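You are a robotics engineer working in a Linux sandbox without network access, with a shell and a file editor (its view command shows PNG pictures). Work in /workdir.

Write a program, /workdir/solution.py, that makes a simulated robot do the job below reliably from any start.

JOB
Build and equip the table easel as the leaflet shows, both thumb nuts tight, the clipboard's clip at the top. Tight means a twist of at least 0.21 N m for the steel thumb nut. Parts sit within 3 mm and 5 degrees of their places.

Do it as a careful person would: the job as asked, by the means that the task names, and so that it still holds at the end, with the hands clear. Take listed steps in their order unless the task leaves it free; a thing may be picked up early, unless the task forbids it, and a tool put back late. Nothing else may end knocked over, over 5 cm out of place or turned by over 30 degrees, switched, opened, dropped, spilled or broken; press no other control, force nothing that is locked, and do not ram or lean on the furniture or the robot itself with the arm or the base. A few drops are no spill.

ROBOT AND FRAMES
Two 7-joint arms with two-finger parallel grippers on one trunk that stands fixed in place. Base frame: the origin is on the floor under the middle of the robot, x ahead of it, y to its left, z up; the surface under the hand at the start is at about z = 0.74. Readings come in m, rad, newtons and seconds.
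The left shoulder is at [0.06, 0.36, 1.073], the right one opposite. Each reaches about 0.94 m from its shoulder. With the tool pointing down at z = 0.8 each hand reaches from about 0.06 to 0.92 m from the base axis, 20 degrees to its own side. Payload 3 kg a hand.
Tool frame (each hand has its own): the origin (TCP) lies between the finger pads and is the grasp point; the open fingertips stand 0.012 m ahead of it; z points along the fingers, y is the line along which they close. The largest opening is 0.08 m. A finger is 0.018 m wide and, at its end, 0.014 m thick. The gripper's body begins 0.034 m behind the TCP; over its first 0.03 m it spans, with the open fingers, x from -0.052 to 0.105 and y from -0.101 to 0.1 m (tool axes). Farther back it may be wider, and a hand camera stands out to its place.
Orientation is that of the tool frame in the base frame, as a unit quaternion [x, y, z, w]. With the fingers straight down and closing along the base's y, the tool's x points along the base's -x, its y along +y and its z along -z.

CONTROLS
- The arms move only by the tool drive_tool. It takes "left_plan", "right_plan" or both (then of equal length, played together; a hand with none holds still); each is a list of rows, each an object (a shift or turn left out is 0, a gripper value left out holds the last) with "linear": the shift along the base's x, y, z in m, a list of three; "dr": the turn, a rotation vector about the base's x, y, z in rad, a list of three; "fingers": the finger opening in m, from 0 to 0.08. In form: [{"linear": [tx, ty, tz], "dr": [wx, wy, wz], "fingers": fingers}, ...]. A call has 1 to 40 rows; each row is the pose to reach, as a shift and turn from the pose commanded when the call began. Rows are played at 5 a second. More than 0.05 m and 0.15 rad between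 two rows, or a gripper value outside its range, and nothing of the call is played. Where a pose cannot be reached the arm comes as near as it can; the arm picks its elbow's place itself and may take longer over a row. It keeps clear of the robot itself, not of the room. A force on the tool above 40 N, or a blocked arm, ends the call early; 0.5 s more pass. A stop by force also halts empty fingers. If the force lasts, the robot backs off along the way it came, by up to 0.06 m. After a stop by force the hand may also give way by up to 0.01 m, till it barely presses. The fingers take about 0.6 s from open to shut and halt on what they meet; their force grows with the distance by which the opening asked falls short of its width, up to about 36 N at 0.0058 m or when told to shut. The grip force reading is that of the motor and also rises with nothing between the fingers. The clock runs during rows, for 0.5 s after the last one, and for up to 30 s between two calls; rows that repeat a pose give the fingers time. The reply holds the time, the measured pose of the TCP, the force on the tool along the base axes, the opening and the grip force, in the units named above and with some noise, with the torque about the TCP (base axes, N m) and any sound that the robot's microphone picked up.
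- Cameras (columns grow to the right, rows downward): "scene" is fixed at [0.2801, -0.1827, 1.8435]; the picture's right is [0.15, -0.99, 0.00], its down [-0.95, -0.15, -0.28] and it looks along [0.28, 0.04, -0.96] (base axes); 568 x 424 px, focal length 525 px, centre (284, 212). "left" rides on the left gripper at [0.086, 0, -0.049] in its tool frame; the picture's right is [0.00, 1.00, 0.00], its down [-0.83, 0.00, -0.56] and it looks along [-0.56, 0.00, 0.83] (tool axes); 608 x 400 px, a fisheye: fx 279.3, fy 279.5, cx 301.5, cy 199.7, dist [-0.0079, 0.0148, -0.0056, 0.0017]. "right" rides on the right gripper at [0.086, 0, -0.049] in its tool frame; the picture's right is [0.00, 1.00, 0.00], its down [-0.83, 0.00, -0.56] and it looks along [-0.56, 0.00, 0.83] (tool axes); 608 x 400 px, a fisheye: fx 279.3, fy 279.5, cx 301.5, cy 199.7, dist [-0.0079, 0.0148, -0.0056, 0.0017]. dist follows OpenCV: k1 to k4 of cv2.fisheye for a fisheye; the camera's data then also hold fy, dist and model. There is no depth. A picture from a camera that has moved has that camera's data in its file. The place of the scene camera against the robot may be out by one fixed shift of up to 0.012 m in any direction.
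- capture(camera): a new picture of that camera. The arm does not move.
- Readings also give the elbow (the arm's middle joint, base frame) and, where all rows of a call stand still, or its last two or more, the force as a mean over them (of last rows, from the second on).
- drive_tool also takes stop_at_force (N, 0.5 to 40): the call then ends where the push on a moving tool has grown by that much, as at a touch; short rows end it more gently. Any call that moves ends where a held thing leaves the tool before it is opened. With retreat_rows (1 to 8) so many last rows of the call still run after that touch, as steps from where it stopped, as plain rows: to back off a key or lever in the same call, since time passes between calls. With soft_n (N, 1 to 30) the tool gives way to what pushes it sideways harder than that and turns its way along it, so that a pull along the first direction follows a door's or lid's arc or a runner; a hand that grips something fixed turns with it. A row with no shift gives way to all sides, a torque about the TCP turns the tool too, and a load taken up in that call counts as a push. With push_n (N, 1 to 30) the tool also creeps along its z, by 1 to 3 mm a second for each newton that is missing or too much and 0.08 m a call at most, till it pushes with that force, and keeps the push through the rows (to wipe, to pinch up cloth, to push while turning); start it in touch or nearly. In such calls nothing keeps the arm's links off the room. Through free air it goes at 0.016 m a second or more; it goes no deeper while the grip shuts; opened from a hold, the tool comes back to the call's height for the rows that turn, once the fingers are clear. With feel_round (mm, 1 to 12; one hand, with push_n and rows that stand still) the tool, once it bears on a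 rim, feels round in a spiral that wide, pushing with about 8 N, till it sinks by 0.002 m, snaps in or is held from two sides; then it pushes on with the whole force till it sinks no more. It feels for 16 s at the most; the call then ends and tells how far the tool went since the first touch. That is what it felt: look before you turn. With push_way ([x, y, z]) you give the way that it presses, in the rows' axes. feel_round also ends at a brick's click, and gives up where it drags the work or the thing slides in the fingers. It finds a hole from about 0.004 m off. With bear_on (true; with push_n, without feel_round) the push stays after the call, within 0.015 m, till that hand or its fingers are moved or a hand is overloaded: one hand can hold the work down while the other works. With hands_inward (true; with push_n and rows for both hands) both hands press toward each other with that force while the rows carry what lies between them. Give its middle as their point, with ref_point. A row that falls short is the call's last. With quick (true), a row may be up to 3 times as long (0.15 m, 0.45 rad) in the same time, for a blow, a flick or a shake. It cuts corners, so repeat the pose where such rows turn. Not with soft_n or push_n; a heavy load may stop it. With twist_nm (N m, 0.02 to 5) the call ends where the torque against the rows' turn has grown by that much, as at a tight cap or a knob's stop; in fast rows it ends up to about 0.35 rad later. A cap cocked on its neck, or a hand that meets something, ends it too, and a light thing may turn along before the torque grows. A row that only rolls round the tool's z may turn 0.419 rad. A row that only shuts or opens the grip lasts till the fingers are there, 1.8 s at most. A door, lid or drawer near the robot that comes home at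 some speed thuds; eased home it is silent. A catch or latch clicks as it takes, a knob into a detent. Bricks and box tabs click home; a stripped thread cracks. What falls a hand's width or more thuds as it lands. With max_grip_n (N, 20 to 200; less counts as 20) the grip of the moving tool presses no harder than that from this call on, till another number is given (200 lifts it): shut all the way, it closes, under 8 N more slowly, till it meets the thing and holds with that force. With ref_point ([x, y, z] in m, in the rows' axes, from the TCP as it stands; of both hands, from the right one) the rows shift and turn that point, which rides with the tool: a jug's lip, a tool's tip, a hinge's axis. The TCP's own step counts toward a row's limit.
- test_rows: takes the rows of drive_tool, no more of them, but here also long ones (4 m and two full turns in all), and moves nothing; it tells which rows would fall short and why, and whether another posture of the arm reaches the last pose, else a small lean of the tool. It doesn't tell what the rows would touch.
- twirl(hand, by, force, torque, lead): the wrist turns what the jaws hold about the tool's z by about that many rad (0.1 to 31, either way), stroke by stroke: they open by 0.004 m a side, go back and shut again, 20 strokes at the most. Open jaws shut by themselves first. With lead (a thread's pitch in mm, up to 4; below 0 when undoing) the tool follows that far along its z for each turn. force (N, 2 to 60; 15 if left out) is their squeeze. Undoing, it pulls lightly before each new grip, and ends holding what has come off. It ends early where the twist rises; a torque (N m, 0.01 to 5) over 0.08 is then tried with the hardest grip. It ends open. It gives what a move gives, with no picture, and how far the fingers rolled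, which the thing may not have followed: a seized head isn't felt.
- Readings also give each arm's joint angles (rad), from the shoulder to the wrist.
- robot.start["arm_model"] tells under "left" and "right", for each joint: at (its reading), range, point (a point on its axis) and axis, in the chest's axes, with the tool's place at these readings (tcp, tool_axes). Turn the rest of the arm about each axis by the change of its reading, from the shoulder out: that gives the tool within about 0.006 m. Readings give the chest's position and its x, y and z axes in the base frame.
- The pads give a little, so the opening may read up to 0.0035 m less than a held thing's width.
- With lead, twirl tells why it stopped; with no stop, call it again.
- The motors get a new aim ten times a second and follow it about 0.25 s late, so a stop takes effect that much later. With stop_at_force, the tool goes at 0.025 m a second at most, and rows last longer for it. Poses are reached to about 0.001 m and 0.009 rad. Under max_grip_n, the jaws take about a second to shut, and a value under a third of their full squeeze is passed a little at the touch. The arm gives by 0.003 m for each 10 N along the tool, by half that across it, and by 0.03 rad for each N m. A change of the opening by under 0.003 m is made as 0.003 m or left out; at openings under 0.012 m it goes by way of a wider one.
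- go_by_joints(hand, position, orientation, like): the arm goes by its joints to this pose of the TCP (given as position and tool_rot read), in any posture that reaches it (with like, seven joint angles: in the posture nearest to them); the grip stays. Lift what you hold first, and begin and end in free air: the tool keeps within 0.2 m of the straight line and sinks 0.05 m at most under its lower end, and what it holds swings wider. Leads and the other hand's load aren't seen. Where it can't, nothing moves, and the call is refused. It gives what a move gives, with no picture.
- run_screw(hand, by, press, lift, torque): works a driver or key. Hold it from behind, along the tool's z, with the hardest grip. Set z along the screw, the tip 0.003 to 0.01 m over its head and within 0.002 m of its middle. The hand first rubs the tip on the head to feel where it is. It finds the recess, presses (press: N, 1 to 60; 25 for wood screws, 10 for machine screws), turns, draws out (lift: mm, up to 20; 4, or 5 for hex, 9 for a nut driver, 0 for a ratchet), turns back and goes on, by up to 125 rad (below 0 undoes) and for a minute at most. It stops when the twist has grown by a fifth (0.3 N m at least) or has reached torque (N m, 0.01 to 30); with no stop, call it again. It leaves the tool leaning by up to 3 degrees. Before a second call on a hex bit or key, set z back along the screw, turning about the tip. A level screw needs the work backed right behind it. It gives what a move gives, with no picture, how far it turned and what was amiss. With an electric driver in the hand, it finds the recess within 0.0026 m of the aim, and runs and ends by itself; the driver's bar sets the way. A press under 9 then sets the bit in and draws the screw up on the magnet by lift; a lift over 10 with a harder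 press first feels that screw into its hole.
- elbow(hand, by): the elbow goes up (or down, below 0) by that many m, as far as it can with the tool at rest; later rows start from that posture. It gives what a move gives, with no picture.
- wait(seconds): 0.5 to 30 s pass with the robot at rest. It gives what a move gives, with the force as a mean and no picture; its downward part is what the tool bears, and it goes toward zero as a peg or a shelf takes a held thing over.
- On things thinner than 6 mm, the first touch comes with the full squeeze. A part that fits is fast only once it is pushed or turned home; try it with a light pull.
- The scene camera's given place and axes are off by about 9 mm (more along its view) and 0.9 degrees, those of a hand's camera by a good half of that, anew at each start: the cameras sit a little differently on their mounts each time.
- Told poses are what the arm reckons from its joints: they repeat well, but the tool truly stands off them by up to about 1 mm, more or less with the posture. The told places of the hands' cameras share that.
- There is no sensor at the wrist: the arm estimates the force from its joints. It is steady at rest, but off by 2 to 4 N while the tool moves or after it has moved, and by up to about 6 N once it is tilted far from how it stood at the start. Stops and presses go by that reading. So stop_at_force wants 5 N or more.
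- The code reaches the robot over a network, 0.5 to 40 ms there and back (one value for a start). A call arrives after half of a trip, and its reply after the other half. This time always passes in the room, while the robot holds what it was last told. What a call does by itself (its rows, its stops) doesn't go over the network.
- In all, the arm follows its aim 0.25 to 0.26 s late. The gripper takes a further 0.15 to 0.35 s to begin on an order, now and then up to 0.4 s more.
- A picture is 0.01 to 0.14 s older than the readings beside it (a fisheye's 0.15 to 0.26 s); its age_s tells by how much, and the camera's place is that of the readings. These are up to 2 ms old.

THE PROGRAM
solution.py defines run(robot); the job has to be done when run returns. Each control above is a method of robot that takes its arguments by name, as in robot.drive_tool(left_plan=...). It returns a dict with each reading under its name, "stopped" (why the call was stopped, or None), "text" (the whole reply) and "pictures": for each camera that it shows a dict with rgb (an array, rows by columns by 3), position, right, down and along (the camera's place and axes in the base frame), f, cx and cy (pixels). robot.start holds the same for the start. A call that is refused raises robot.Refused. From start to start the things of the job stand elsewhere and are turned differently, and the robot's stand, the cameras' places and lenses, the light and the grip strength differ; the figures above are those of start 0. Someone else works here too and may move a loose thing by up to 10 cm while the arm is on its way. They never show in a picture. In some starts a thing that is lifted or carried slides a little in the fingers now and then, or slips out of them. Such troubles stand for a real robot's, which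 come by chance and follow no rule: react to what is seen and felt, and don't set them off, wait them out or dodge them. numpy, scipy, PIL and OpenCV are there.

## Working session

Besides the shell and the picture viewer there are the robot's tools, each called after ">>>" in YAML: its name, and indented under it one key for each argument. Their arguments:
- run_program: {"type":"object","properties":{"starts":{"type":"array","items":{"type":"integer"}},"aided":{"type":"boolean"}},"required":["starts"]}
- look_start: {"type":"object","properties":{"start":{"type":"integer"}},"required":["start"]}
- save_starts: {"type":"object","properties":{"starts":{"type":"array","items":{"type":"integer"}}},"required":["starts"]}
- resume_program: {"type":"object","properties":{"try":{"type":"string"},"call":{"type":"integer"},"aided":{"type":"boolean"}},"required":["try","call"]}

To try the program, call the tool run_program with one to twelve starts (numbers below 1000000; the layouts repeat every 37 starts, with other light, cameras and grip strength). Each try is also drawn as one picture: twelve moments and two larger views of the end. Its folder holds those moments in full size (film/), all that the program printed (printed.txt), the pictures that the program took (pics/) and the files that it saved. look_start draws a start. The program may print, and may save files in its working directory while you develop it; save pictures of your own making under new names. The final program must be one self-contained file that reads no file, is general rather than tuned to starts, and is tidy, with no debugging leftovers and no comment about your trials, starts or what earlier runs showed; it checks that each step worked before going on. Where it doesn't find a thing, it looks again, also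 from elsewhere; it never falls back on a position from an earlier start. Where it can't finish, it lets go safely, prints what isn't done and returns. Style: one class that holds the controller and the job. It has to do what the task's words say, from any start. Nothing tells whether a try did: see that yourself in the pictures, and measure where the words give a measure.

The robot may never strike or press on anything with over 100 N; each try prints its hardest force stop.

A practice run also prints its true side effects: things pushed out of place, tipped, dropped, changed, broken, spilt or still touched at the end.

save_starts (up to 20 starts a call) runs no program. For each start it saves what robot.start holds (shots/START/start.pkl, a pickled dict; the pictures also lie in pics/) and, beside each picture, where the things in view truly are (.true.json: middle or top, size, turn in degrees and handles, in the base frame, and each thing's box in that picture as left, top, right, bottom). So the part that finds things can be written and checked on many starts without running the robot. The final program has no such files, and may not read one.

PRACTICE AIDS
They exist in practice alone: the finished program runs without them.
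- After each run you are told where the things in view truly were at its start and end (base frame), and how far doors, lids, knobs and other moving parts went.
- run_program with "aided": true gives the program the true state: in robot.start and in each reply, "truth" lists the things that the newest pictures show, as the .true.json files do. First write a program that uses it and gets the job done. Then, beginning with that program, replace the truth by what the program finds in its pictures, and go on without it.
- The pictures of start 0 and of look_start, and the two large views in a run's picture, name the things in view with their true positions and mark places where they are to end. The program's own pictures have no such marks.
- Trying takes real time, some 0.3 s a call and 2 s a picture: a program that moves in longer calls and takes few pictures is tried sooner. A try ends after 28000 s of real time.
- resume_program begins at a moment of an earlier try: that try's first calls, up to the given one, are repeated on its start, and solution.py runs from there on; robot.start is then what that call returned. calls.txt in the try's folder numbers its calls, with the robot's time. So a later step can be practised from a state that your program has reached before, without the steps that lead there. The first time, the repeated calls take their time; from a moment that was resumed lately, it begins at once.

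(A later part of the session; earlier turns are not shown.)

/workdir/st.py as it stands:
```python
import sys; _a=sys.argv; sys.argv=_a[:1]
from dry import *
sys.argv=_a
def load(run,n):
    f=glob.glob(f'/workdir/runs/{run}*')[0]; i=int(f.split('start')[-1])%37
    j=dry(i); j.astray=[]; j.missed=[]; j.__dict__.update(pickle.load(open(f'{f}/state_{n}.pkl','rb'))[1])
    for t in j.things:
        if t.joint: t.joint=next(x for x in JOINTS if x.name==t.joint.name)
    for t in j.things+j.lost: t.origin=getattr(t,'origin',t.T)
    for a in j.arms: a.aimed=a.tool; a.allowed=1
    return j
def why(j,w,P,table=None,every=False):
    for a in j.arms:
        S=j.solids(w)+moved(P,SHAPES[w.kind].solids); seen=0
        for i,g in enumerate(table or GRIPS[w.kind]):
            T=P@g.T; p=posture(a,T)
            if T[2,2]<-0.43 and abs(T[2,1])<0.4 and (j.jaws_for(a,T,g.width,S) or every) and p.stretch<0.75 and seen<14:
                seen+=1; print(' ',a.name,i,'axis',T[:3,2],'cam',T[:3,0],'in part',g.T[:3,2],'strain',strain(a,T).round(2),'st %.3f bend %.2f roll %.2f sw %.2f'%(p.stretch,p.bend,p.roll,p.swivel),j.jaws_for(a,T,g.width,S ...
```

>>> run_program:
  starts: [173,179,147,148,149,150,151,152,153,154,155,156]

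```text
start 173: the program ran to its end; ended at 1870 s after 888 calls; force stops 0; side effects: none; picture: runs/042_start173/film.png
truly, at the start (base frame, m): black clamp bar middle [0.745, 0.15, 0.765], turned -90.0 degrees; lipped easel ledge middle [0.93, 0.15, 0.773], turned -90.0 degrees; easel cheek middle [0.74, -0.485, 0.802], turned -180.0 degrees; easel slat middle [0.805, 0.15, 0.764], turned -90.0 degrees; red stop peg middle [0.817, -0.367, 0.763], turned -114.0 degrees; nylon washer middle [0.767, 0.069, 0.751], turned -178.0 degrees; blue water cup middle [0.628, 0.276, 0.772], turned 75.0 degrees; easel cheek middle [0.67, -0.485, 0.802], turned -180.0 degrees; easel slat middle [0.866, 0.15, 0.764], turned -90.0 degrees; red stop peg middle [0.636, -0.372, 0.763], turned 24.0 degrees; nylon washer middle [0.672, -0.044, 0.751], turned 53.0 degrees; yellow water cup middle [0.662, 0.178, 0.772], turned -104.0 degrees; green low-tack tape middle [0.665, 0.06, 0.758], turned -90.0 degrees; sketch clipboard middle [0.87, -0.485, 0.771], turned -90.0 degrees; steel thumb nut middle [0.655, -0.135, 0.757], turned -90.0 degrees; steel thumb nut middle [0.607, -0.18, 0.752], turned 105.0 degrees
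truly, at the end (base frame, m): black clamp bar middle [0.927, -0.126, 0.787], turned -90.0 degrees; lipped easel ledge middle [0.734, -0.127, 0.809], turned -90.0 degrees; easel cheek middle [0.834, -0.056, 0.802], turned -90.0 degrees; easel slat middle [0.798, -0.127, 0.823], turned -90.0 degrees; red stop peg middle [0.855, -0.02, 0.855], turned -169.0 degrees; blue water cup middle [0.748, -0.29, 0.776], turned 89.0 degrees; easel cheek middle [0.835, -0.196, 0.801], turned -90.0 degrees; easel slat middle [0.86, -0.127, 0.845], turned -90.0 degrees; red stop peg middle [0.856, -0.234, 0.855], turned 23.0 degrees; nylon washer middle [0.928, -0.161, 0.795], turned -83.0 degrees; yellow water cup middle [0.824, -0.291, 0.776], turned -104.0 degrees; green low-tack tape middle [0.906, -0.29, 0.774], turned -105.0 degrees; sketch clipboard middle [0.791, -0.127, 0.838], turned -90.0 degrees; steel thumb nut middle [0.928, -0.161, 0.806], turned -142.0 degrees; steel thumb nut middle [0.928, -0.091, 0.806], turned -55.0 degrees
trouble: the washer isn't where it was
trouble: the nut slipped out of the fingers
trouble: the nut wasn't caught
trouble: the slat isn't where it was
trouble: the ledge isn't where it was
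trouble: the ledge isn't where it was
The easel is built and equipped.

start 179: the program ran to its end; ended at 1358 s after 594 calls; force stops 0; side effects: none; picture: runs/042_start179/film.png
truly, at the start (base frame, m): black clamp bar middle [0.595, 0.15, 0.765], turned -90.0 degrees; lipped easel ledge middle [0.78, 0.15, 0.773], turned -90.0 degrees; easel cheek middle [0.59, -0.485, 0.802], turned -180.0 degrees; easel slat middle [0.655, 0.15, 0.764], turned -90.0 degrees; red stop peg middle [0.477, -0.364, 0.763], turned -16.0 degrees; nylon washer middle [0.54, 0.188, 0.751], turned -179.0 degrees; blue water cup middle [0.531, 0.263, 0.772], turned -7.0 degrees; easel cheek middle [0.52, -0.485, 0.802], turned -180.0 degrees; easel slat middle [0.716, 0.15, 0.764], turned -90.0 degrees; red stop peg middle [0.628, -0.377, 0.763], turned -180.0 degrees; nylon washer middle [0.617, 0.024, 0.751], turned -179.0 degrees; yellow water cup middle [0.856, 0.201, 0.763], turned 136.0 degrees; green low-tack tape middle [0.507, 0.122, 0.758], turned 10.0 degrees; sketch clipboard middle [0.72, -0.485, 0.771], turned -90.0 degrees; steel thumb nut middle [0.521, -0.093, 0.757], turned -34.0 degrees; steel thumb nut middle [0.494, -0.232, 0.757], turned 125.0 degrees
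truly, at the end (base frame, m): black clamp bar middle [0.778, -0.127, 0.787], turned -90.0 degrees; lipped easel ledge middle [0.585, -0.127, 0.809], turned -90.0 degrees; easel cheek middle [0.685, -0.057, 0.802], turned -90.0 degrees; easel slat middle [0.648, -0.128, 0.823], turned -90.0 degrees; red stop peg middle [0.706, -0.235, 0.855], turned -10.0 degrees; nylon washer middle [0.779, -0.163, 0.795], turned -150.0 degrees; blue water cup middle [0.597, -0.291, 0.776], turned 68.0 degrees; easel cheek middle [0.685, -0.197, 0.801], turned -90.0 degrees; easel slat middle [0.71, -0.127, 0.845], turned -90.0 degrees; red stop peg middle [0.706, -0.021, 0.855], turned -147.0 degrees; yellow water cup middle [0.673, -0.291, 0.776], turned -164.0 degrees; green low-tack tape middle [0.755, -0.291, 0.774], turned 10.0 degrees; sketch clipboard middle [0.641, -0.127, 0.838], turned -90.0 degrees; steel thumb nut middle [0.778, -0.092, 0.806], turned -157.0 degrees; steel thumb nut middle [0.778, -0.162, 0.806], turned 97.0 degrees; yellow painting smock middle [0.889, 0.432, 0.772], its own corners (two of the hem, then the upper outer ends) [[0.884, 0.511, 0.741], [0.894, 0.439, 0.741], [0.791, 0.383, 0.741], [0.966, 0.487, 0.741]], the middle of its top edge [0.867, 0.349, 0.745], 20% lying open
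The easel is built and equipped.

start 147: the program ran to its end; ended at 1469 s after 644 calls; force stops 0; side effects: none; picture: runs/042_start147/film.png
truly, at the start (base frame, m): black clamp bar middle [0.595, 0.2, 0.765], turned -90.0 degrees; lipped easel ledge middle [0.78, 0.2, 0.773], turned -90.0 degrees; easel cheek middle [0.59, -0.435, 0.802], turned 180.0 degrees; easel slat middle [0.655, 0.2, 0.764], turned -90.0 degrees; red stop peg middle [0.558, -0.344, 0.763], turned 111.0 degrees; nylon washer middle [0.505, 0.03, 0.751], turned -90.0 degrees; blue water cup middle [0.571, 0.328, 0.772], turned 3.0 degrees; easel cheek middle [0.52, -0.435, 0.802], turned 180.0 degrees; easel slat middle [0.716, 0.2, 0.764], turned -90.0 degrees; red stop peg middle [0.535, -0.276, 0.763], turned 180.0 degrees; nylon washer middle [0.586, 0.079, 0.751], turned 65.0 degrees; yellow water cup middle [0.51, 0.181, 0.772], turned -75.0 degrees; green low-tack tape middle [0.489, 0.091, 0.758], turned -83.0 degrees; sketch clipboard middle [0.72, -0.435, 0.771], turned -90.0 degrees; steel thumb nut middle [0.513, -0.021, 0.757], turned -21.0 degrees; steel thumb nut middle [0.467, -0.178, 0.757], turned -78.0 degrees
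truly, at the end (base frame, m): black clamp bar middle [0.778, -0.077, 0.787], turned -90.0 degrees; lipped easel ledge middle [0.585, -0.077, 0.809], turned -90.0 degrees; easel cheek middle [0.685, -0.007, 0.802], turned -90.0 degrees; easel slat middle [0.648, -0.077, 0.823], turned -90.0 degrees; red stop peg middle [0.707, -0.184, 0.855], turned 111.0 degrees; nylon washer middle [0.779, -0.042, 0.795], turned -8.0 degrees; blue water cup middle [0.598, -0.242, 0.776], turned 34.0 degrees; easel cheek middle [0.685, -0.147, 0.801], turned -90.0 degrees; easel slat middle [0.71, -0.078, 0.845], turned -90.0 degrees; red stop peg middle [0.706, 0.029, 0.855], turned 180.0 degrees; nylon washer middle [0.778, -0.113, 0.795], turned 80.0 degrees; yellow water cup middle [0.673, -0.241, 0.776], turned 11.0 degrees; green low-tack tape middle [0.755, -0.241, 0.774], turned -90.0 degrees; sketch clipboard middle [0.641, -0.076, 0.838], turned -90.0 degrees; steel thumb nut middle [0.778, -0.042, 0.806], turned -174.0 degrees; steel thumb nut middle [0.778, -0.112, 0.806], turned -12.0 degrees
trouble: the slat slipped out of the fingers
trouble: the slat slipped out of the fingers
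trouble: the slat isn't where it was
trouble: the slat slipped out of the fingers
trouble: the tape slipped out of the fingers
trouble: the yellow cup slipped out of the fingers
The easel is built and equipped.

start 148: the program ran to its end; ended at 1481 s after 646 calls; force stops 0; side effects: none; picture: runs/042_start148/film.png
truly, at the start (base frame, m): black clamp bar middle [0.545, 0.15, 0.765], turned -90.0 degrees; lipped easel ledge middle [0.73, 0.15, 0.773], turned -90.0 degrees; easel cheek middle [0.54, -0.485, 0.802], turned -180.0 degrees; easel slat middle [0.605, 0.15, 0.764], turned -90.0 degrees; red stop peg middle [0.577, -0.359, 0.763], turned -8.0 degrees; nylon washer middle [0.638, 0.082, 0.751], turned -162.0 degrees; blue water cup middle [0.541, 0.3, 0.769], turned 157.0 degrees; easel cheek middle [0.47, -0.485, 0.802], turned -180.0 degrees; easel slat middle [0.666, 0.15, 0.764], turned -90.0 degrees; red stop peg middle [0.513, -0.346, 0.763], turned 17.0 degrees; nylon washer middle [0.442, -0.133, 0.751], turned -75.0 degrees; yellow water cup middle [0.438, 0.15, 0.772], turned 104.0 degrees; green low-tack tape middle [0.484, 0.055, 0.758], turned -114.0 degrees; sketch clipboard middle [0.67, -0.485, 0.771], turned -90.0 degrees; steel thumb nut middle [0.486, -0.029, 0.757], turned 179.0 degrees; steel thumb nut middle [0.455, -0.197, 0.757], turned -90.0 degrees
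truly, at the end (base frame, m): black clamp bar middle [0.727, -0.126, 0.787], turned -90.0 degrees; lipped easel ledge middle [0.535, -0.126, 0.809], turned -90.0 degrees; easel cheek middle [0.635, -0.057, 0.802], turned -90.0 degrees; easel slat middle [0.66, -0.126, 0.845], turned -90.0 degrees; red stop peg middle [0.656, -0.02, 0.855], turned -24.0 degrees; nylon washer middle [0.728, -0.162, 0.795], turned -176.0 degrees; blue water cup middle [0.548, -0.291, 0.776], turned -173.0 degrees; easel cheek middle [0.635, -0.197, 0.801], turned -90.0 degrees; easel slat middle [0.598, -0.127, 0.823], turned -90.0 degrees; red stop peg middle [0.656, -0.233, 0.855], turned 18.0 degrees; nylon washer middle [0.728, -0.092, 0.795], turned -142.0 degrees; yellow water cup middle [0.624, -0.291, 0.776], turned 179.0 degrees; green low-tack tape middle [0.706, -0.29, 0.774], turned -114.0 degrees; sketch clipboard middle [0.591, -0.126, 0.838], turned -90.0 degrees; steel thumb nut middle [0.728, -0.092, 0.806], turned 89.0 degrees; steel thumb nut middle [0.728, -0.162, 0.806], turned -161.0 degrees
The easel is built and equipped.

start 149: the program ran to its end; ended at 1565 s after 736 calls; force stops 0; side effects: none; picture: runs/042_start149/film.png
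truly, at the start (base frame, m): black clamp bar middle [0.695, 0.2, 0.765], turned -90.0 degrees; lipped easel ledge middle [0.88, 0.2, 0.773], turned -90.0 degrees; easel cheek middle [0.69, -0.435, 0.802], turned -180.0 degrees; easel slat middle [0.755, 0.2, 0.764], turned -90.0 degrees; red stop peg middle [0.637, -0.247, 0.763], turned -17.0 degrees; nylon washer middle [0.619, -0.023, 0.751], turned -160.0 degrees; blue water cup middle [0.552, 0.284, 0.769], turned 15.0 degrees; easel cheek middle [0.62, -0.435, 0.802], turned -180.0 degrees; easel slat middle [0.816, 0.2, 0.764], turned -90.0 degrees; red stop peg middle [0.729, -0.34, 0.763], turned -101.0 degrees; nylon washer middle [0.728, 0.181, 0.751], turned 137.0 degrees; yellow water cup middle [0.629, 0.211, 0.772], turned -5.0 degrees; green low-tack tape middle [0.615, 0.11, 0.758], turned -90.0 degrees; sketch clipboard middle [0.82, -0.435, 0.771], turned -90.0 degrees; steel thumb nut middle [0.605, -0.085, 0.757], turned -90.0 degrees; steel thumb nut middle [0.556, -0.221, 0.75], turned -60.0 degrees
truly, at the end (base frame, m): black clamp bar middle [0.879, -0.078, 0.787], turned -90.0 degrees; lipped easel ledge middle [0.686, -0.077, 0.809], turned -90.0 degrees; easel cheek middle [0.786, -0.008, 0.802], turned -90.0 degrees; easel slat middle [0.749, -0.078, 0.823], turned -90.0 degrees; red stop peg middle [0.808, 0.03, 0.855], turned -48.0 degrees; nylon washer middle [0.879, -0.044, 0.795], turned -168.0 degrees; blue water cup middle [0.697, -0.242, 0.776], turned 12.0 degrees; easel cheek middle [0.786, -0.148, 0.801], turned -91.0 degrees; easel slat middle [0.811, -0.078, 0.845], turned -90.0 degrees; red stop peg middle [0.807, -0.184, 0.855], turned -100.0 degrees; nylon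 washer middle [0.879, -0.113, 0.795], turned -134.0 degrees; yellow water cup middle [0.774, -0.242, 0.776], turned 9.0 degrees; green low-tack tape middle [0.856, -0.242, 0.774], turned -105.0 degrees; sketch clipboard middle [0.742, -0.077, 0.838], turned -90.0 degrees; steel thumb nut middle [0.879, -0.043, 0.806], turned -88.0 degrees; steel thumb nut middle [0.879, -0.113, 0.806], turned -50.0 degrees
trouble: the washer isn't where it was
trouble: the ledge isn't where it was
The easel is built and equipped.

start 150: the program ran to its end; ended at 1469 s after 667 calls; force stops 0; side effects: none; picture: runs/042_start150/film.png
truly, at the start (base frame, m): black clamp bar middle [0.695, 0.2, 0.765], turned -90.0 degrees; lipped easel ledge middle [0.88, 0.2, 0.773], turned -90.0 degrees; easel cheek middle [0.69, -0.435, 0.802], turned -180.0 degrees; easel slat middle [0.755, 0.2, 0.764], turned -90.0 degrees; red stop peg middle [0.661, -0.314, 0.763], turned -28.0 degrees; nylon washer middle [0.605, 0.03, 0.751], turned -90.0 degrees; blue water cup middle [0.556, 0.306, 0.77], turned -38.0 degrees; easel cheek middle [0.62, -0.435, 0.802], turned -180.0 degrees; easel slat middle [0.816, 0.2, 0.764], turned -90.0 degrees; red stop peg middle [0.591, -0.378, 0.763], turned 105.0 degrees; nylon washer middle [0.622, -0.047, 0.751], turned 178.0 degrees; yellow water cup middle [0.615, 0.202, 0.772], turned -90.0 degrees; green low-tack tape middle [0.6, 0.098, 0.758], turned -123.0 degrees; sketch clipboard middle [0.82, -0.435, 0.771], turned -90.0 degrees; steel thumb nut middle [0.605, -0.085, 0.757], turned -90.0 degrees; steel thumb nut middle [0.597, -0.167, 0.757], turned 29.0 degrees
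truly, at the end (base frame, m): black clamp bar middle [0.879, -0.079, 0.787], turned -90.0 degrees; lipped easel ledge middle [0.685, -0.077, 0.809], turned -90.0 degrees; easel cheek middle [0.785, -0.008, 0.802], turned -90.0 degrees; easel slat middle [0.748, -0.078, 0.823], turned -90.0 degrees; red stop peg middle [0.807, 0.029, 0.855], turned -61.0 degrees; nylon washer middle [0.878, -0.043, 0.795], turned -136.0 degrees; blue water cup middle [0.696, -0.242, 0.776], turned -35.0 degrees; easel cheek middle [0.784, -0.148, 0.801], turned -91.0 degrees; easel slat middle [0.81, -0.078, 0.845], turned -90.0 degrees; red stop peg middle [0.805, -0.185, 0.854], turned 102.0 degrees; nylon washer middle [0.878, -0.114, 0.795], turned 105.0 degrees; yellow water cup middle [0.772, -0.242, 0.776], turned -76.0 degrees; green low-tack tape middle [0.855, -0.243, 0.774], turned -139.0 degrees; sketch clipboard middle [0.741, -0.078, 0.838], turned -90.0 degrees; steel thumb nut middle [0.878, -0.114, 0.806], turned 152.0 degrees; steel thumb nut middle [0.879, -0.044, 0.806], turned -53.0 degrees
The easel is built and equipped.

start 151: the program ran to its end; ended at 1756 s after 859 calls; force stops 0; side effects: none; picture: runs/042_start151/film.png
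truly, at the start (base frame, m): black clamp bar middle [0.695, 0.3, 0.765], turned -90.0 degrees; lipped easel ledge middle [0.88, 0.3, 0.773], turned -90.0 degrees; easel cheek middle [0.69, -0.335, 0.802], turned 180.0 degrees; easel slat middle [0.755, 0.3, 0.764], turned -90.0 degrees; red stop peg middle [0.72, -0.26, 0.763], turned 26.0 degrees; nylon washer middle [0.783, 0.277, 0.751], turned 139.0 degrees; blue water cup middle [0.581, 0.399, 0.772], turned 157.0 degrees; easel cheek middle [0.62, -0.335, 0.802], turned 180.0 degrees; easel slat middle [0.816, 0.3, 0.764], turned -90.0 degrees; red stop peg middle [0.579, -0.279, 0.763], turned 70.0 degrees; nylon washer middle [0.583, 0.162, 0.751], turned 99.0 degrees; yellow water cup middle [0.615, 0.302, 0.772], turned -90.0 degrees; green low-tack tape middle [0.641, 0.217, 0.758], turned -84.0 degrees; sketch clipboard middle [0.82, -0.335, 0.771], turned -90.0 degrees; steel thumb nut middle [0.605, 0.015, 0.757], turned -90.0 degrees; steel thumb nut middle [0.572, -0.035, 0.757], turned -80.0 degrees
truly, at the end (base frame, m): black clamp bar middle [0.88, 0.022, 0.787], turned -90.0 degrees; lipped easel ledge middle [0.686, 0.023, 0.809], turned -90.0 degrees; easel cheek middle [0.787, 0.092, 0.802], turned -90.0 degrees; easel slat middle [0.749, 0.023, 0.823], turned -90.0 degrees; red stop peg middle [0.807, -0.084, 0.855], turned 28.0 degrees; nylon washer middle [0.88, -0.014, 0.795], turned 124.0 degrees; blue water cup middle [0.698, -0.142, 0.776], turned -54.0 degrees; easel cheek middle [0.786, -0.047, 0.801], turned -90.0 degrees; easel slat middle [0.811, 0.023, 0.845], turned -90.0 degrees; red stop peg middle [0.808, 0.13, 0.855], turned -22.0 degrees; yellow water cup middle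 [0.774, -0.141, 0.776], turned -90.0 degrees; green low-tack tape middle [0.856, -0.142, 0.774], turned -10.0 degrees; sketch clipboard middle [0.742, 0.022, 0.838], turned -90.0 degrees; steel thumb nut middle [0.879, -0.013, 0.806], turned -144.0 degrees; steel thumb nut middle [0.88, 0.057, 0.806], turned -150.0 degrees; yellow painting smock middle [0.989, 0.582, 0.772], its own corners (two of the hem, then the upper outer ends) [[0.984, 0.661, 0.741], [0.994, 0.589, 0.741], [0.891, 0.533, 0.741], [1.066, 0.637, 0.741]], the middle of its top edge [0.967, 0.499, 0.745], 20% lying open
trouble: the ledge isn't where it was
trouble: the blue cup doesn't lie well in the fingers
trouble: the blue cup doesn't lie well in the fingers
trouble: the blue cup doesn't lie well in the fingers
trouble: the blue cup doesn't lie well in the fingers
The easel is built and equipped.

start 152: the program ran to its end; ended at 1439 s after 660 calls; force stops 0; side effects: none; picture: runs/042_start152/film.png
truly, at the start (base frame, m): black clamp bar middle [0.495, 0.2, 0.765], turned -90.0 degrees; lipped easel ledge middle [0.68, 0.2, 0.773], turned -90.0 degrees; easel cheek middle [0.49, -0.435, 0.802], turned -180.0 degrees; easel slat middle [0.555, 0.2, 0.764], turned -90.0 degrees; red stop peg middle [0.373, -0.33, 0.763], turned 159.0 degrees; nylon washer middle [0.435, 0.018, 0.751], turned -177.0 degrees; blue water cup middle [0.488, 0.344, 0.77], turned -144.0 degrees; easel cheek middle [0.42, -0.435, 0.802], turned -180.0 degrees; easel slat middle [0.616, 0.2, 0.764], turned -90.0 degrees; red stop peg middle [0.452, -0.322, 0.763], turned -125.0 degrees; nylon washer middle [0.388, 0.046, 0.751], turned 139.0 degrees; yellow water cup middle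 [0.415, 0.202, 0.772], turned -90.0 degrees; green low-tack tape middle [0.417, 0.132, 0.758], turned -93.0 degrees; sketch clipboard middle [0.62, -0.435, 0.771], turned -90.0 degrees; steel thumb nut middle [0.405, -0.085, 0.757], turned -90.0 degrees; steel thumb nut middle [0.42, -0.137, 0.757], turned -114.0 degrees
truly, at the end (base frame, m): black clamp bar middle [0.679, -0.077, 0.787], turned -90.0 degrees; lipped easel ledge middle [0.485, -0.076, 0.809], turned -90.0 degrees; easel cheek middle [0.585, -0.007, 0.802], turned -90.0 degrees; easel slat middle [0.61, -0.077, 0.845], turned -90.0 degrees; red stop peg middle [0.606, -0.184, 0.855], turned 157.0 degrees; nylon washer middle [0.678, -0.112, 0.795], turned -176.0 degrees; blue water cup middle [0.496, -0.24, 0.776], turned 157.0 degrees; easel cheek middle [0.585, -0.147, 0.801], turned -90.0 degrees; easel slat middle [0.549, -0.077, 0.823], turned -90.0 degrees; red stop peg middle [0.607, 0.03, 0.855], turned -124.0 degrees; nylon washer middle [0.679, -0.042, 0.795], turned 141.0 degrees; yellow water cup middle [0.573, -0.242, 0.776], turned 15.0 degrees; green low-tack tape middle [0.655, -0.242, 0.774], turned -93.0 degrees; sketch clipboard middle [0.541, -0.076, 0.838], turned -90.0 degrees; steel thumb nut middle [0.678, -0.112, 0.806], turned -62.0 degrees; steel thumb nut middle [0.678, -0.042, 0.806], turned -134.0 degrees
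The easel is built and equipped.

start 153: the program ran to its end; ended at 1641 s after 754 calls; force stops 0; side effects: none; picture: runs/042_start153/film.png
truly, at the start (base frame, m): black clamp bar middle [0.595, 0.25, 0.765], turned -90.0 degrees; lipped easel ledge middle [0.78, 0.25, 0.773], turned -90.0 degrees; easel cheek middle [0.59, -0.385, 0.802], turned -180.0 degrees; easel slat middle [0.655, 0.25, 0.764], turned -90.0 degrees; red stop peg middle [0.47, -0.205, 0.763], turned -12.0 degrees; nylon washer middle [0.538, 0.173, 0.751], turned -107.0 degrees; blue water cup middle [0.516, 0.399, 0.769], turned 81.0 degrees; easel cheek middle [0.52, -0.385, 0.802], turned -180.0 degrees; easel slat middle [0.716, 0.25, 0.764], turned -90.0 degrees; red stop peg middle [0.48, -0.277, 0.763], turned 151.0 degrees; nylon washer middle [0.483, 0.045, 0.751], turned -95.0 degrees; yellow water cup middle [0.515, 0.252, 0.772], turned -90.0 degrees; green low-tack tape middle [0.481, 0.155, 0.758], turned -92.0 degrees; sketch clipboard middle [0.72, -0.385, 0.771], turned -90.0 degrees; steel thumb nut middle [0.505, -0.035, 0.757], turned -90.0 degrees; steel thumb nut middle [0.514, -0.088, 0.757], turned -40.0 degrees
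truly, at the end (base frame, m): black clamp bar middle [0.778, -0.027, 0.787], turned -89.0 degrees; lipped easel ledge middle [0.585, -0.027, 0.809], turned -90.0 degrees; easel cheek middle [0.685, 0.044, 0.802], turned -90.0 degrees; easel slat middle [0.648, -0.027, 0.823], turned -90.0 degrees; red stop peg middle [0.706, 0.08, 0.855], turned -43.0 degrees; nylon washer middle [0.778, 0.008, 0.795], turned -18.0 degrees; blue water cup middle [0.598, -0.19, 0.776], turned 22.0 degrees; easel cheek middle [0.685, -0.096, 0.801], turned -90.0 degrees; easel slat middle [0.71, -0.026, 0.845], turned -90.0 degrees; red stop peg middle [0.706, -0.133, 0.855], turned 149.0 degrees; nylon washer middle [0.778, -0.061, 0.795], turned 114.0 degrees; yellow water cup middle [0.674, -0.19, 0.776], turned -58.0 degrees; green low-tack tape middle [0.756, -0.19, 0.774], turned -136.0 degrees; sketch clipboard middle [0.641, -0.027, 0.838], turned -90.0 degrees; steel thumb nut middle [0.778, 0.009, 0.806], turned 95.0 degrees; steel thumb nut middle [0.778, -0.061, 0.806], turned 18.0 degrees
The easel is built and equipped.

start 154: the program ran to its end; ended at 1702 s after 822 calls; force stops 0; side effects: none; picture: runs/042_start154/film.png
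truly, at the start (base frame, m): black clamp bar middle [0.695, 0.3, 0.765], turned -90.0 degrees; lipped easel ledge middle [0.88, 0.3, 0.773], turned -90.0 degrees; easel cheek middle [0.69, -0.335, 0.802], turned -180.0 degrees; easel slat middle [0.755, 0.3, 0.764], turned -90.0 degrees; red stop peg middle [0.755, -0.201, 0.763], turned -38.0 degrees; nylon washer middle [0.664, 0.177, 0.751], turned 69.0 degrees; blue water cup middle [0.595, 0.402, 0.772], turned 132.0 degrees; easel cheek middle [0.62, -0.335, 0.802], turned -180.0 degrees; easel slat middle [0.816, 0.3, 0.764], turned -90.0 degrees; red stop peg middle [0.634, -0.198, 0.763], turned 25.0 degrees; nylon washer middle [0.729, 0.207, 0.751], turned -113.0 degrees; yellow water cup middle [0.634, 0.287, 0.772], turned 116.0 degrees; green low-tack tape middle [0.583, 0.203, 0.758], turned 46.0 degrees; sketch clipboard middle [0.82, -0.335, 0.771], turned -90.0 degrees; steel thumb nut middle [0.583, 0.019, 0.757], turned -137.0 degrees; steel thumb nut middle [0.605, -0.047, 0.757], turned -90.0 degrees
truly, at the end (base frame, m): black clamp bar middle [0.879, 0.021, 0.787], turned -90.0 degrees; lipped easel ledge middle [0.685, 0.022, 0.809], turned -90.0 degrees; easel cheek middle [0.786, 0.092, 0.802], turned -90.0 degrees; easel slat middle [0.748, 0.022, 0.823], turned -90.0 degrees; red stop peg middle [0.807, 0.128, 0.855], turned -54.0 degrees; blue water cup middle [0.697, -0.142, 0.776], turned -78.0 degrees; easel cheek middle [0.785, -0.048, 0.801], turned -90.0 degrees; easel slat middle [0.81, 0.021, 0.845], turned -90.0 degrees; red stop peg middle [0.806, -0.086, 0.855], turned 25.0 degrees; nylon washer middle [0.879, -0.013, 0.795], turned 141.0 degrees; yellow water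 cup middle [0.773, -0.142, 0.776], turned 131.0 degrees; green low-tack tape middle [0.855, -0.143, 0.774], turned 16.0 degrees; sketch clipboard middle [0.742, 0.022, 0.838], turned -90.0 degrees; steel thumb nut middle [0.878, -0.013, 0.806], turned 47.0 degrees; steel thumb nut middle [0.878, 0.057, 0.806], turned -114.0 degrees; yellow painting smock middle [0.989, 0.582, 0.772], its own corners (two of the hem, then the upper outer ends) [[0.984, 0.661, 0.741], [0.994, 0.589, 0.741], [0.891, 0.533, 0.741], [1.066, 0.637, 0.741]], the middle of its top edge [0.967, 0.499, 0.745], 20% lying open
trouble: the ledge slipped out of the fingers
The easel is built and equipped.

start 155: the program ran to its end; ended at 1716 s after 808 calls; force stops 0; side effects: none; picture: runs/042_start155/film.png
truly, at the start (base frame, m): black clamp bar middle [0.695, 0.2, 0.765], turned -90.0 degrees; lipped easel ledge middle [0.88, 0.2, 0.773], turned -90.0 degrees; easel cheek middle [0.69, -0.435, 0.802], turned -180.0 degrees; easel slat middle [0.755, 0.2, 0.764], turned -90.0 degrees; red stop peg middle [0.761, -0.303, 0.763], turned -143.0 degrees; nylon washer middle [0.681, 0.103, 0.751], turned -122.0 degrees; blue water cup middle [0.663, 0.349, 0.769], turned 14.0 degrees; easel cheek middle [0.62, -0.435, 0.802], turned -180.0 degrees; easel slat middle [0.816, 0.2, 0.764], turned -90.0 degrees; red stop peg middle [0.574, -0.391, 0.763], turned 84.0 degrees; nylon washer middle [0.58, -0.029, 0.751], turned -64.0 degrees; yellow water cup middle [0.627, 0.209, 0.772], turned -22.0 degrees; green low-tack tape middle [0.615, 0.11, 0.758], turned -90.0 degrees; sketch clipboard middle [0.82, -0.435, 0.771], turned -90.0 degrees; steel thumb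 nut middle [0.605, -0.085, 0.757], turned -90.0 degrees; steel thumb nut middle [0.588, -0.163, 0.757], turned 58.0 degrees
truly, at the end (base frame, m): black clamp bar middle [0.879, -0.078, 0.787], turned -90.0 degrees; lipped easel ledge middle [0.686, -0.077, 0.809], turned -90.0 degrees; easel cheek middle [0.786, -0.008, 0.802], turned -90.0 degrees; easel slat middle [0.749, -0.078, 0.823], turned -90.0 degrees; red stop peg middle [0.807, -0.184, 0.855], turned -142.0 degrees; nylon washer middle [0.879, -0.113, 0.795], turned -93.0 degrees; blue water cup middle [0.698, -0.242, 0.776], turned -32.0 degrees; easel cheek middle [0.786, -0.147, 0.801], turned -90.0 degrees; easel slat middle [0.811, -0.077, 0.845], turned -90.0 degrees; red stop peg middle [0.807, 0.03, 0.855], turned 23.0 degrees; yellow water cup middle [0.774, -0.242, 0.776], turned -8.0 degrees; green low-tack tape middle [0.856, -0.241, 0.774], turned -120.0 degrees; sketch clipboard middle [0.742, -0.078, 0.838], turned -90.0 degrees; steel thumb nut middle [0.879, -0.113, 0.806], turned -27.0 degrees; steel thumb nut middle [0.879, -0.043, 0.806], turned 49.0 degrees; yellow painting smock middle [0.989, 0.482, 0.772], its own corners (two of the hem, then the upper outer ends) [[0.984, 0.561, 0.741], [0.994, 0.489, 0.741], [0.891, 0.433, 0.741], [1.066, 0.537, 0.741]], the middle of its top edge [0.967, 0.399, 0.745], 20% lying open
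trouble: the ledge isn't where it was
The easel is built and equipped.

start 156: the program ran to its end; ended at 1408 s after 607 calls; force stops 0; side effects: none; picture: runs/042_start156/film.png
truly, at the start (base frame, m): black clamp bar middle [0.645, 0.2, 0.765], turned -90.0 degrees; lipped easel ledge middle [0.83, 0.2, 0.773], turned -90.0 degrees; easel cheek middle [0.64, -0.435, 0.802], turned -180.0 degrees; easel slat middle [0.705, 0.2, 0.764], turned -90.0 degrees; red stop peg middle [0.539, -0.361, 0.763], turned -31.0 degrees; nylon washer middle [0.667, 0.125, 0.751], turned -5.0 degrees; blue water cup middle [0.611, 0.324, 0.772], turned 3.0 degrees; easel cheek middle [0.57, -0.435, 0.802], turned -180.0 degrees; easel slat middle [0.766, 0.2, 0.764], turned -90.0 degrees; red stop peg middle [0.527, -0.297, 0.763], turned 118.0 degrees; nylon washer middle [0.549, 0.042, 0.751], turned -124.0 degrees; yellow water cup middle [0.587, 0.206, 0.772], turned 83.0 degrees; green low-tack tape middle [0.565, 0.11, 0.758], turned -90.0 degrees; sketch clipboard middle [0.77, -0.435, 0.771], turned -90.0 degrees; steel thumb nut middle [0.555, -0.085, 0.757], turned -90.0 degrees; steel thumb nut middle [0.555, -0.147, 0.757], turned -90.0 degrees
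truly, at the end (base frame, m): black clamp bar middle [0.829, -0.076, 0.787], turned -90.0 degrees; lipped easel ledge middle [0.635, -0.077, 0.809], turned -90.0 degrees; easel cheek middle [0.736, -0.007, 0.802], turned -90.0 degrees; easel slat middle [0.699, -0.077, 0.823], turned -90.0 degrees; red stop peg middle [0.757, 0.03, 0.855], turned -62.0 degrees; nylon washer middle [0.829, -0.111, 0.795], turned 20.0 degrees; blue water cup middle [0.647, -0.241, 0.776], turned 61.0 degrees; easel cheek middle [0.736, -0.147, 0.801], turned -90.0 degrees; easel slat middle [0.761, -0.077, 0.845], turned -90.0 degrees; red stop peg middle [0.757, -0.184, 0.855], turned 117.0 degrees; nylon washer middle [0.829, -0.041, 0.795], turned 110.0 degrees; yellow water cup middle [0.725, -0.241, 0.776], turned 128.0 degrees; green low-tack tape middle [0.807, -0.241, 0.774], turned -89.0 degrees; sketch clipboard middle [0.692, -0.077, 0.838], turned -90.0 degrees; steel thumb nut middle [0.828, -0.042, 0.806], turned 126.0 degrees; steel thumb nut middle [0.829, -0.112, 0.806], turned -48.0 degrees
The easel is built and equipped.
```

```bash
cd /workdir && cat q9.py; ls runs/042_start151 runs/042_start151/film
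```

```text
from st import *
from dev import tile, draw
import json,os
from PIL import Image
def pic(f):
    p=json.load(open(f[:-4]+'.json')); p['rgb']=np.array(Image.open(f).convert('RGB')); v=make_view(p)
    v.tool=v.T@inv(dry(0).arms[1].mount) if not hasattr(pic,'m') else v.T@inv(pic.m)
    pic.m=getattr(pic,'m',None) if hasattr(pic,'m') else dry(0).arms[1].mount
    v.blinds=moved(v.tool,finger_solids(0.085)+[PALM]); return v
ims=[]
for run,true in zip(sys.argv[1].split(','),sys.argv[2].split(',')):
    d=glob.glob(f'runs/*_start{run}')[-1]; fs=sorted(glob.glob(d+'/pics/*.png'),key=lambda f:int(os.path.basename(f).split('_')[0]))[-2:]
    j=fake(int(run)%37); out=''
    parts=[(jt.seat if jt.kind!='nut' else shift(*jt.seat[:2,3],NUT_SEAT),SHAPES[jt.kind]) for jt in JOINTS if jt.kind!='clipboard']
    easel=joined((np.eye(4),PLATE),*parts); cs=[jt for jt in JOINTS if jt.kind=='clipboard'][0].seat
    for f in fs:
        v=pic(f); occ=moved(j.plate@cs,SHAPES['clipboard'].solids)
        P=search([v],easel,[j.plate],grid(*[steps(0.014,0.002)]*3),occ,2)
        e=best_fit([v],easel,P,(5,5,5,1,1,1),occ,(6,4,3,2,1.5))
        oth=moved(e.T,easel.solids); r=[]
        for sp in ((1,1,1,1,1,1),(0.5,3,0.15,0.1,0.1,0.3)):
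            c=fit([v],SHAPES['clipboard'],e.T@cs,sp,oth,(6,4,2.5,1.5)); r.append(mm(inv(e.T@cs)@c.T)[:3])
        out+=f' | {os.path.basename(f)[-9:-4]} sup {e.support:.2f} {c.support:.2f} {r[0]} {r[1]}'
    ims.append(draw(v,[],scale=0.75,gain=1.1) if len(sys.argv)>3 else None)
    print(run,'true',true,out,flush=True)
if len(sys.argv)>3: tile(ims,3)
runs/042_start151:
calls.txt
film
film.png
pics
printed.txt
solution.py

runs/042_start151/film:
00_0s.png
01_54s.png
02_96s.png
03_212s.png
04_304s.png
05_423s.png
06_597s.png
07_829s.png
08_1078s.png
09_1340s.png
10_1580s.png
11_1756s.png
```

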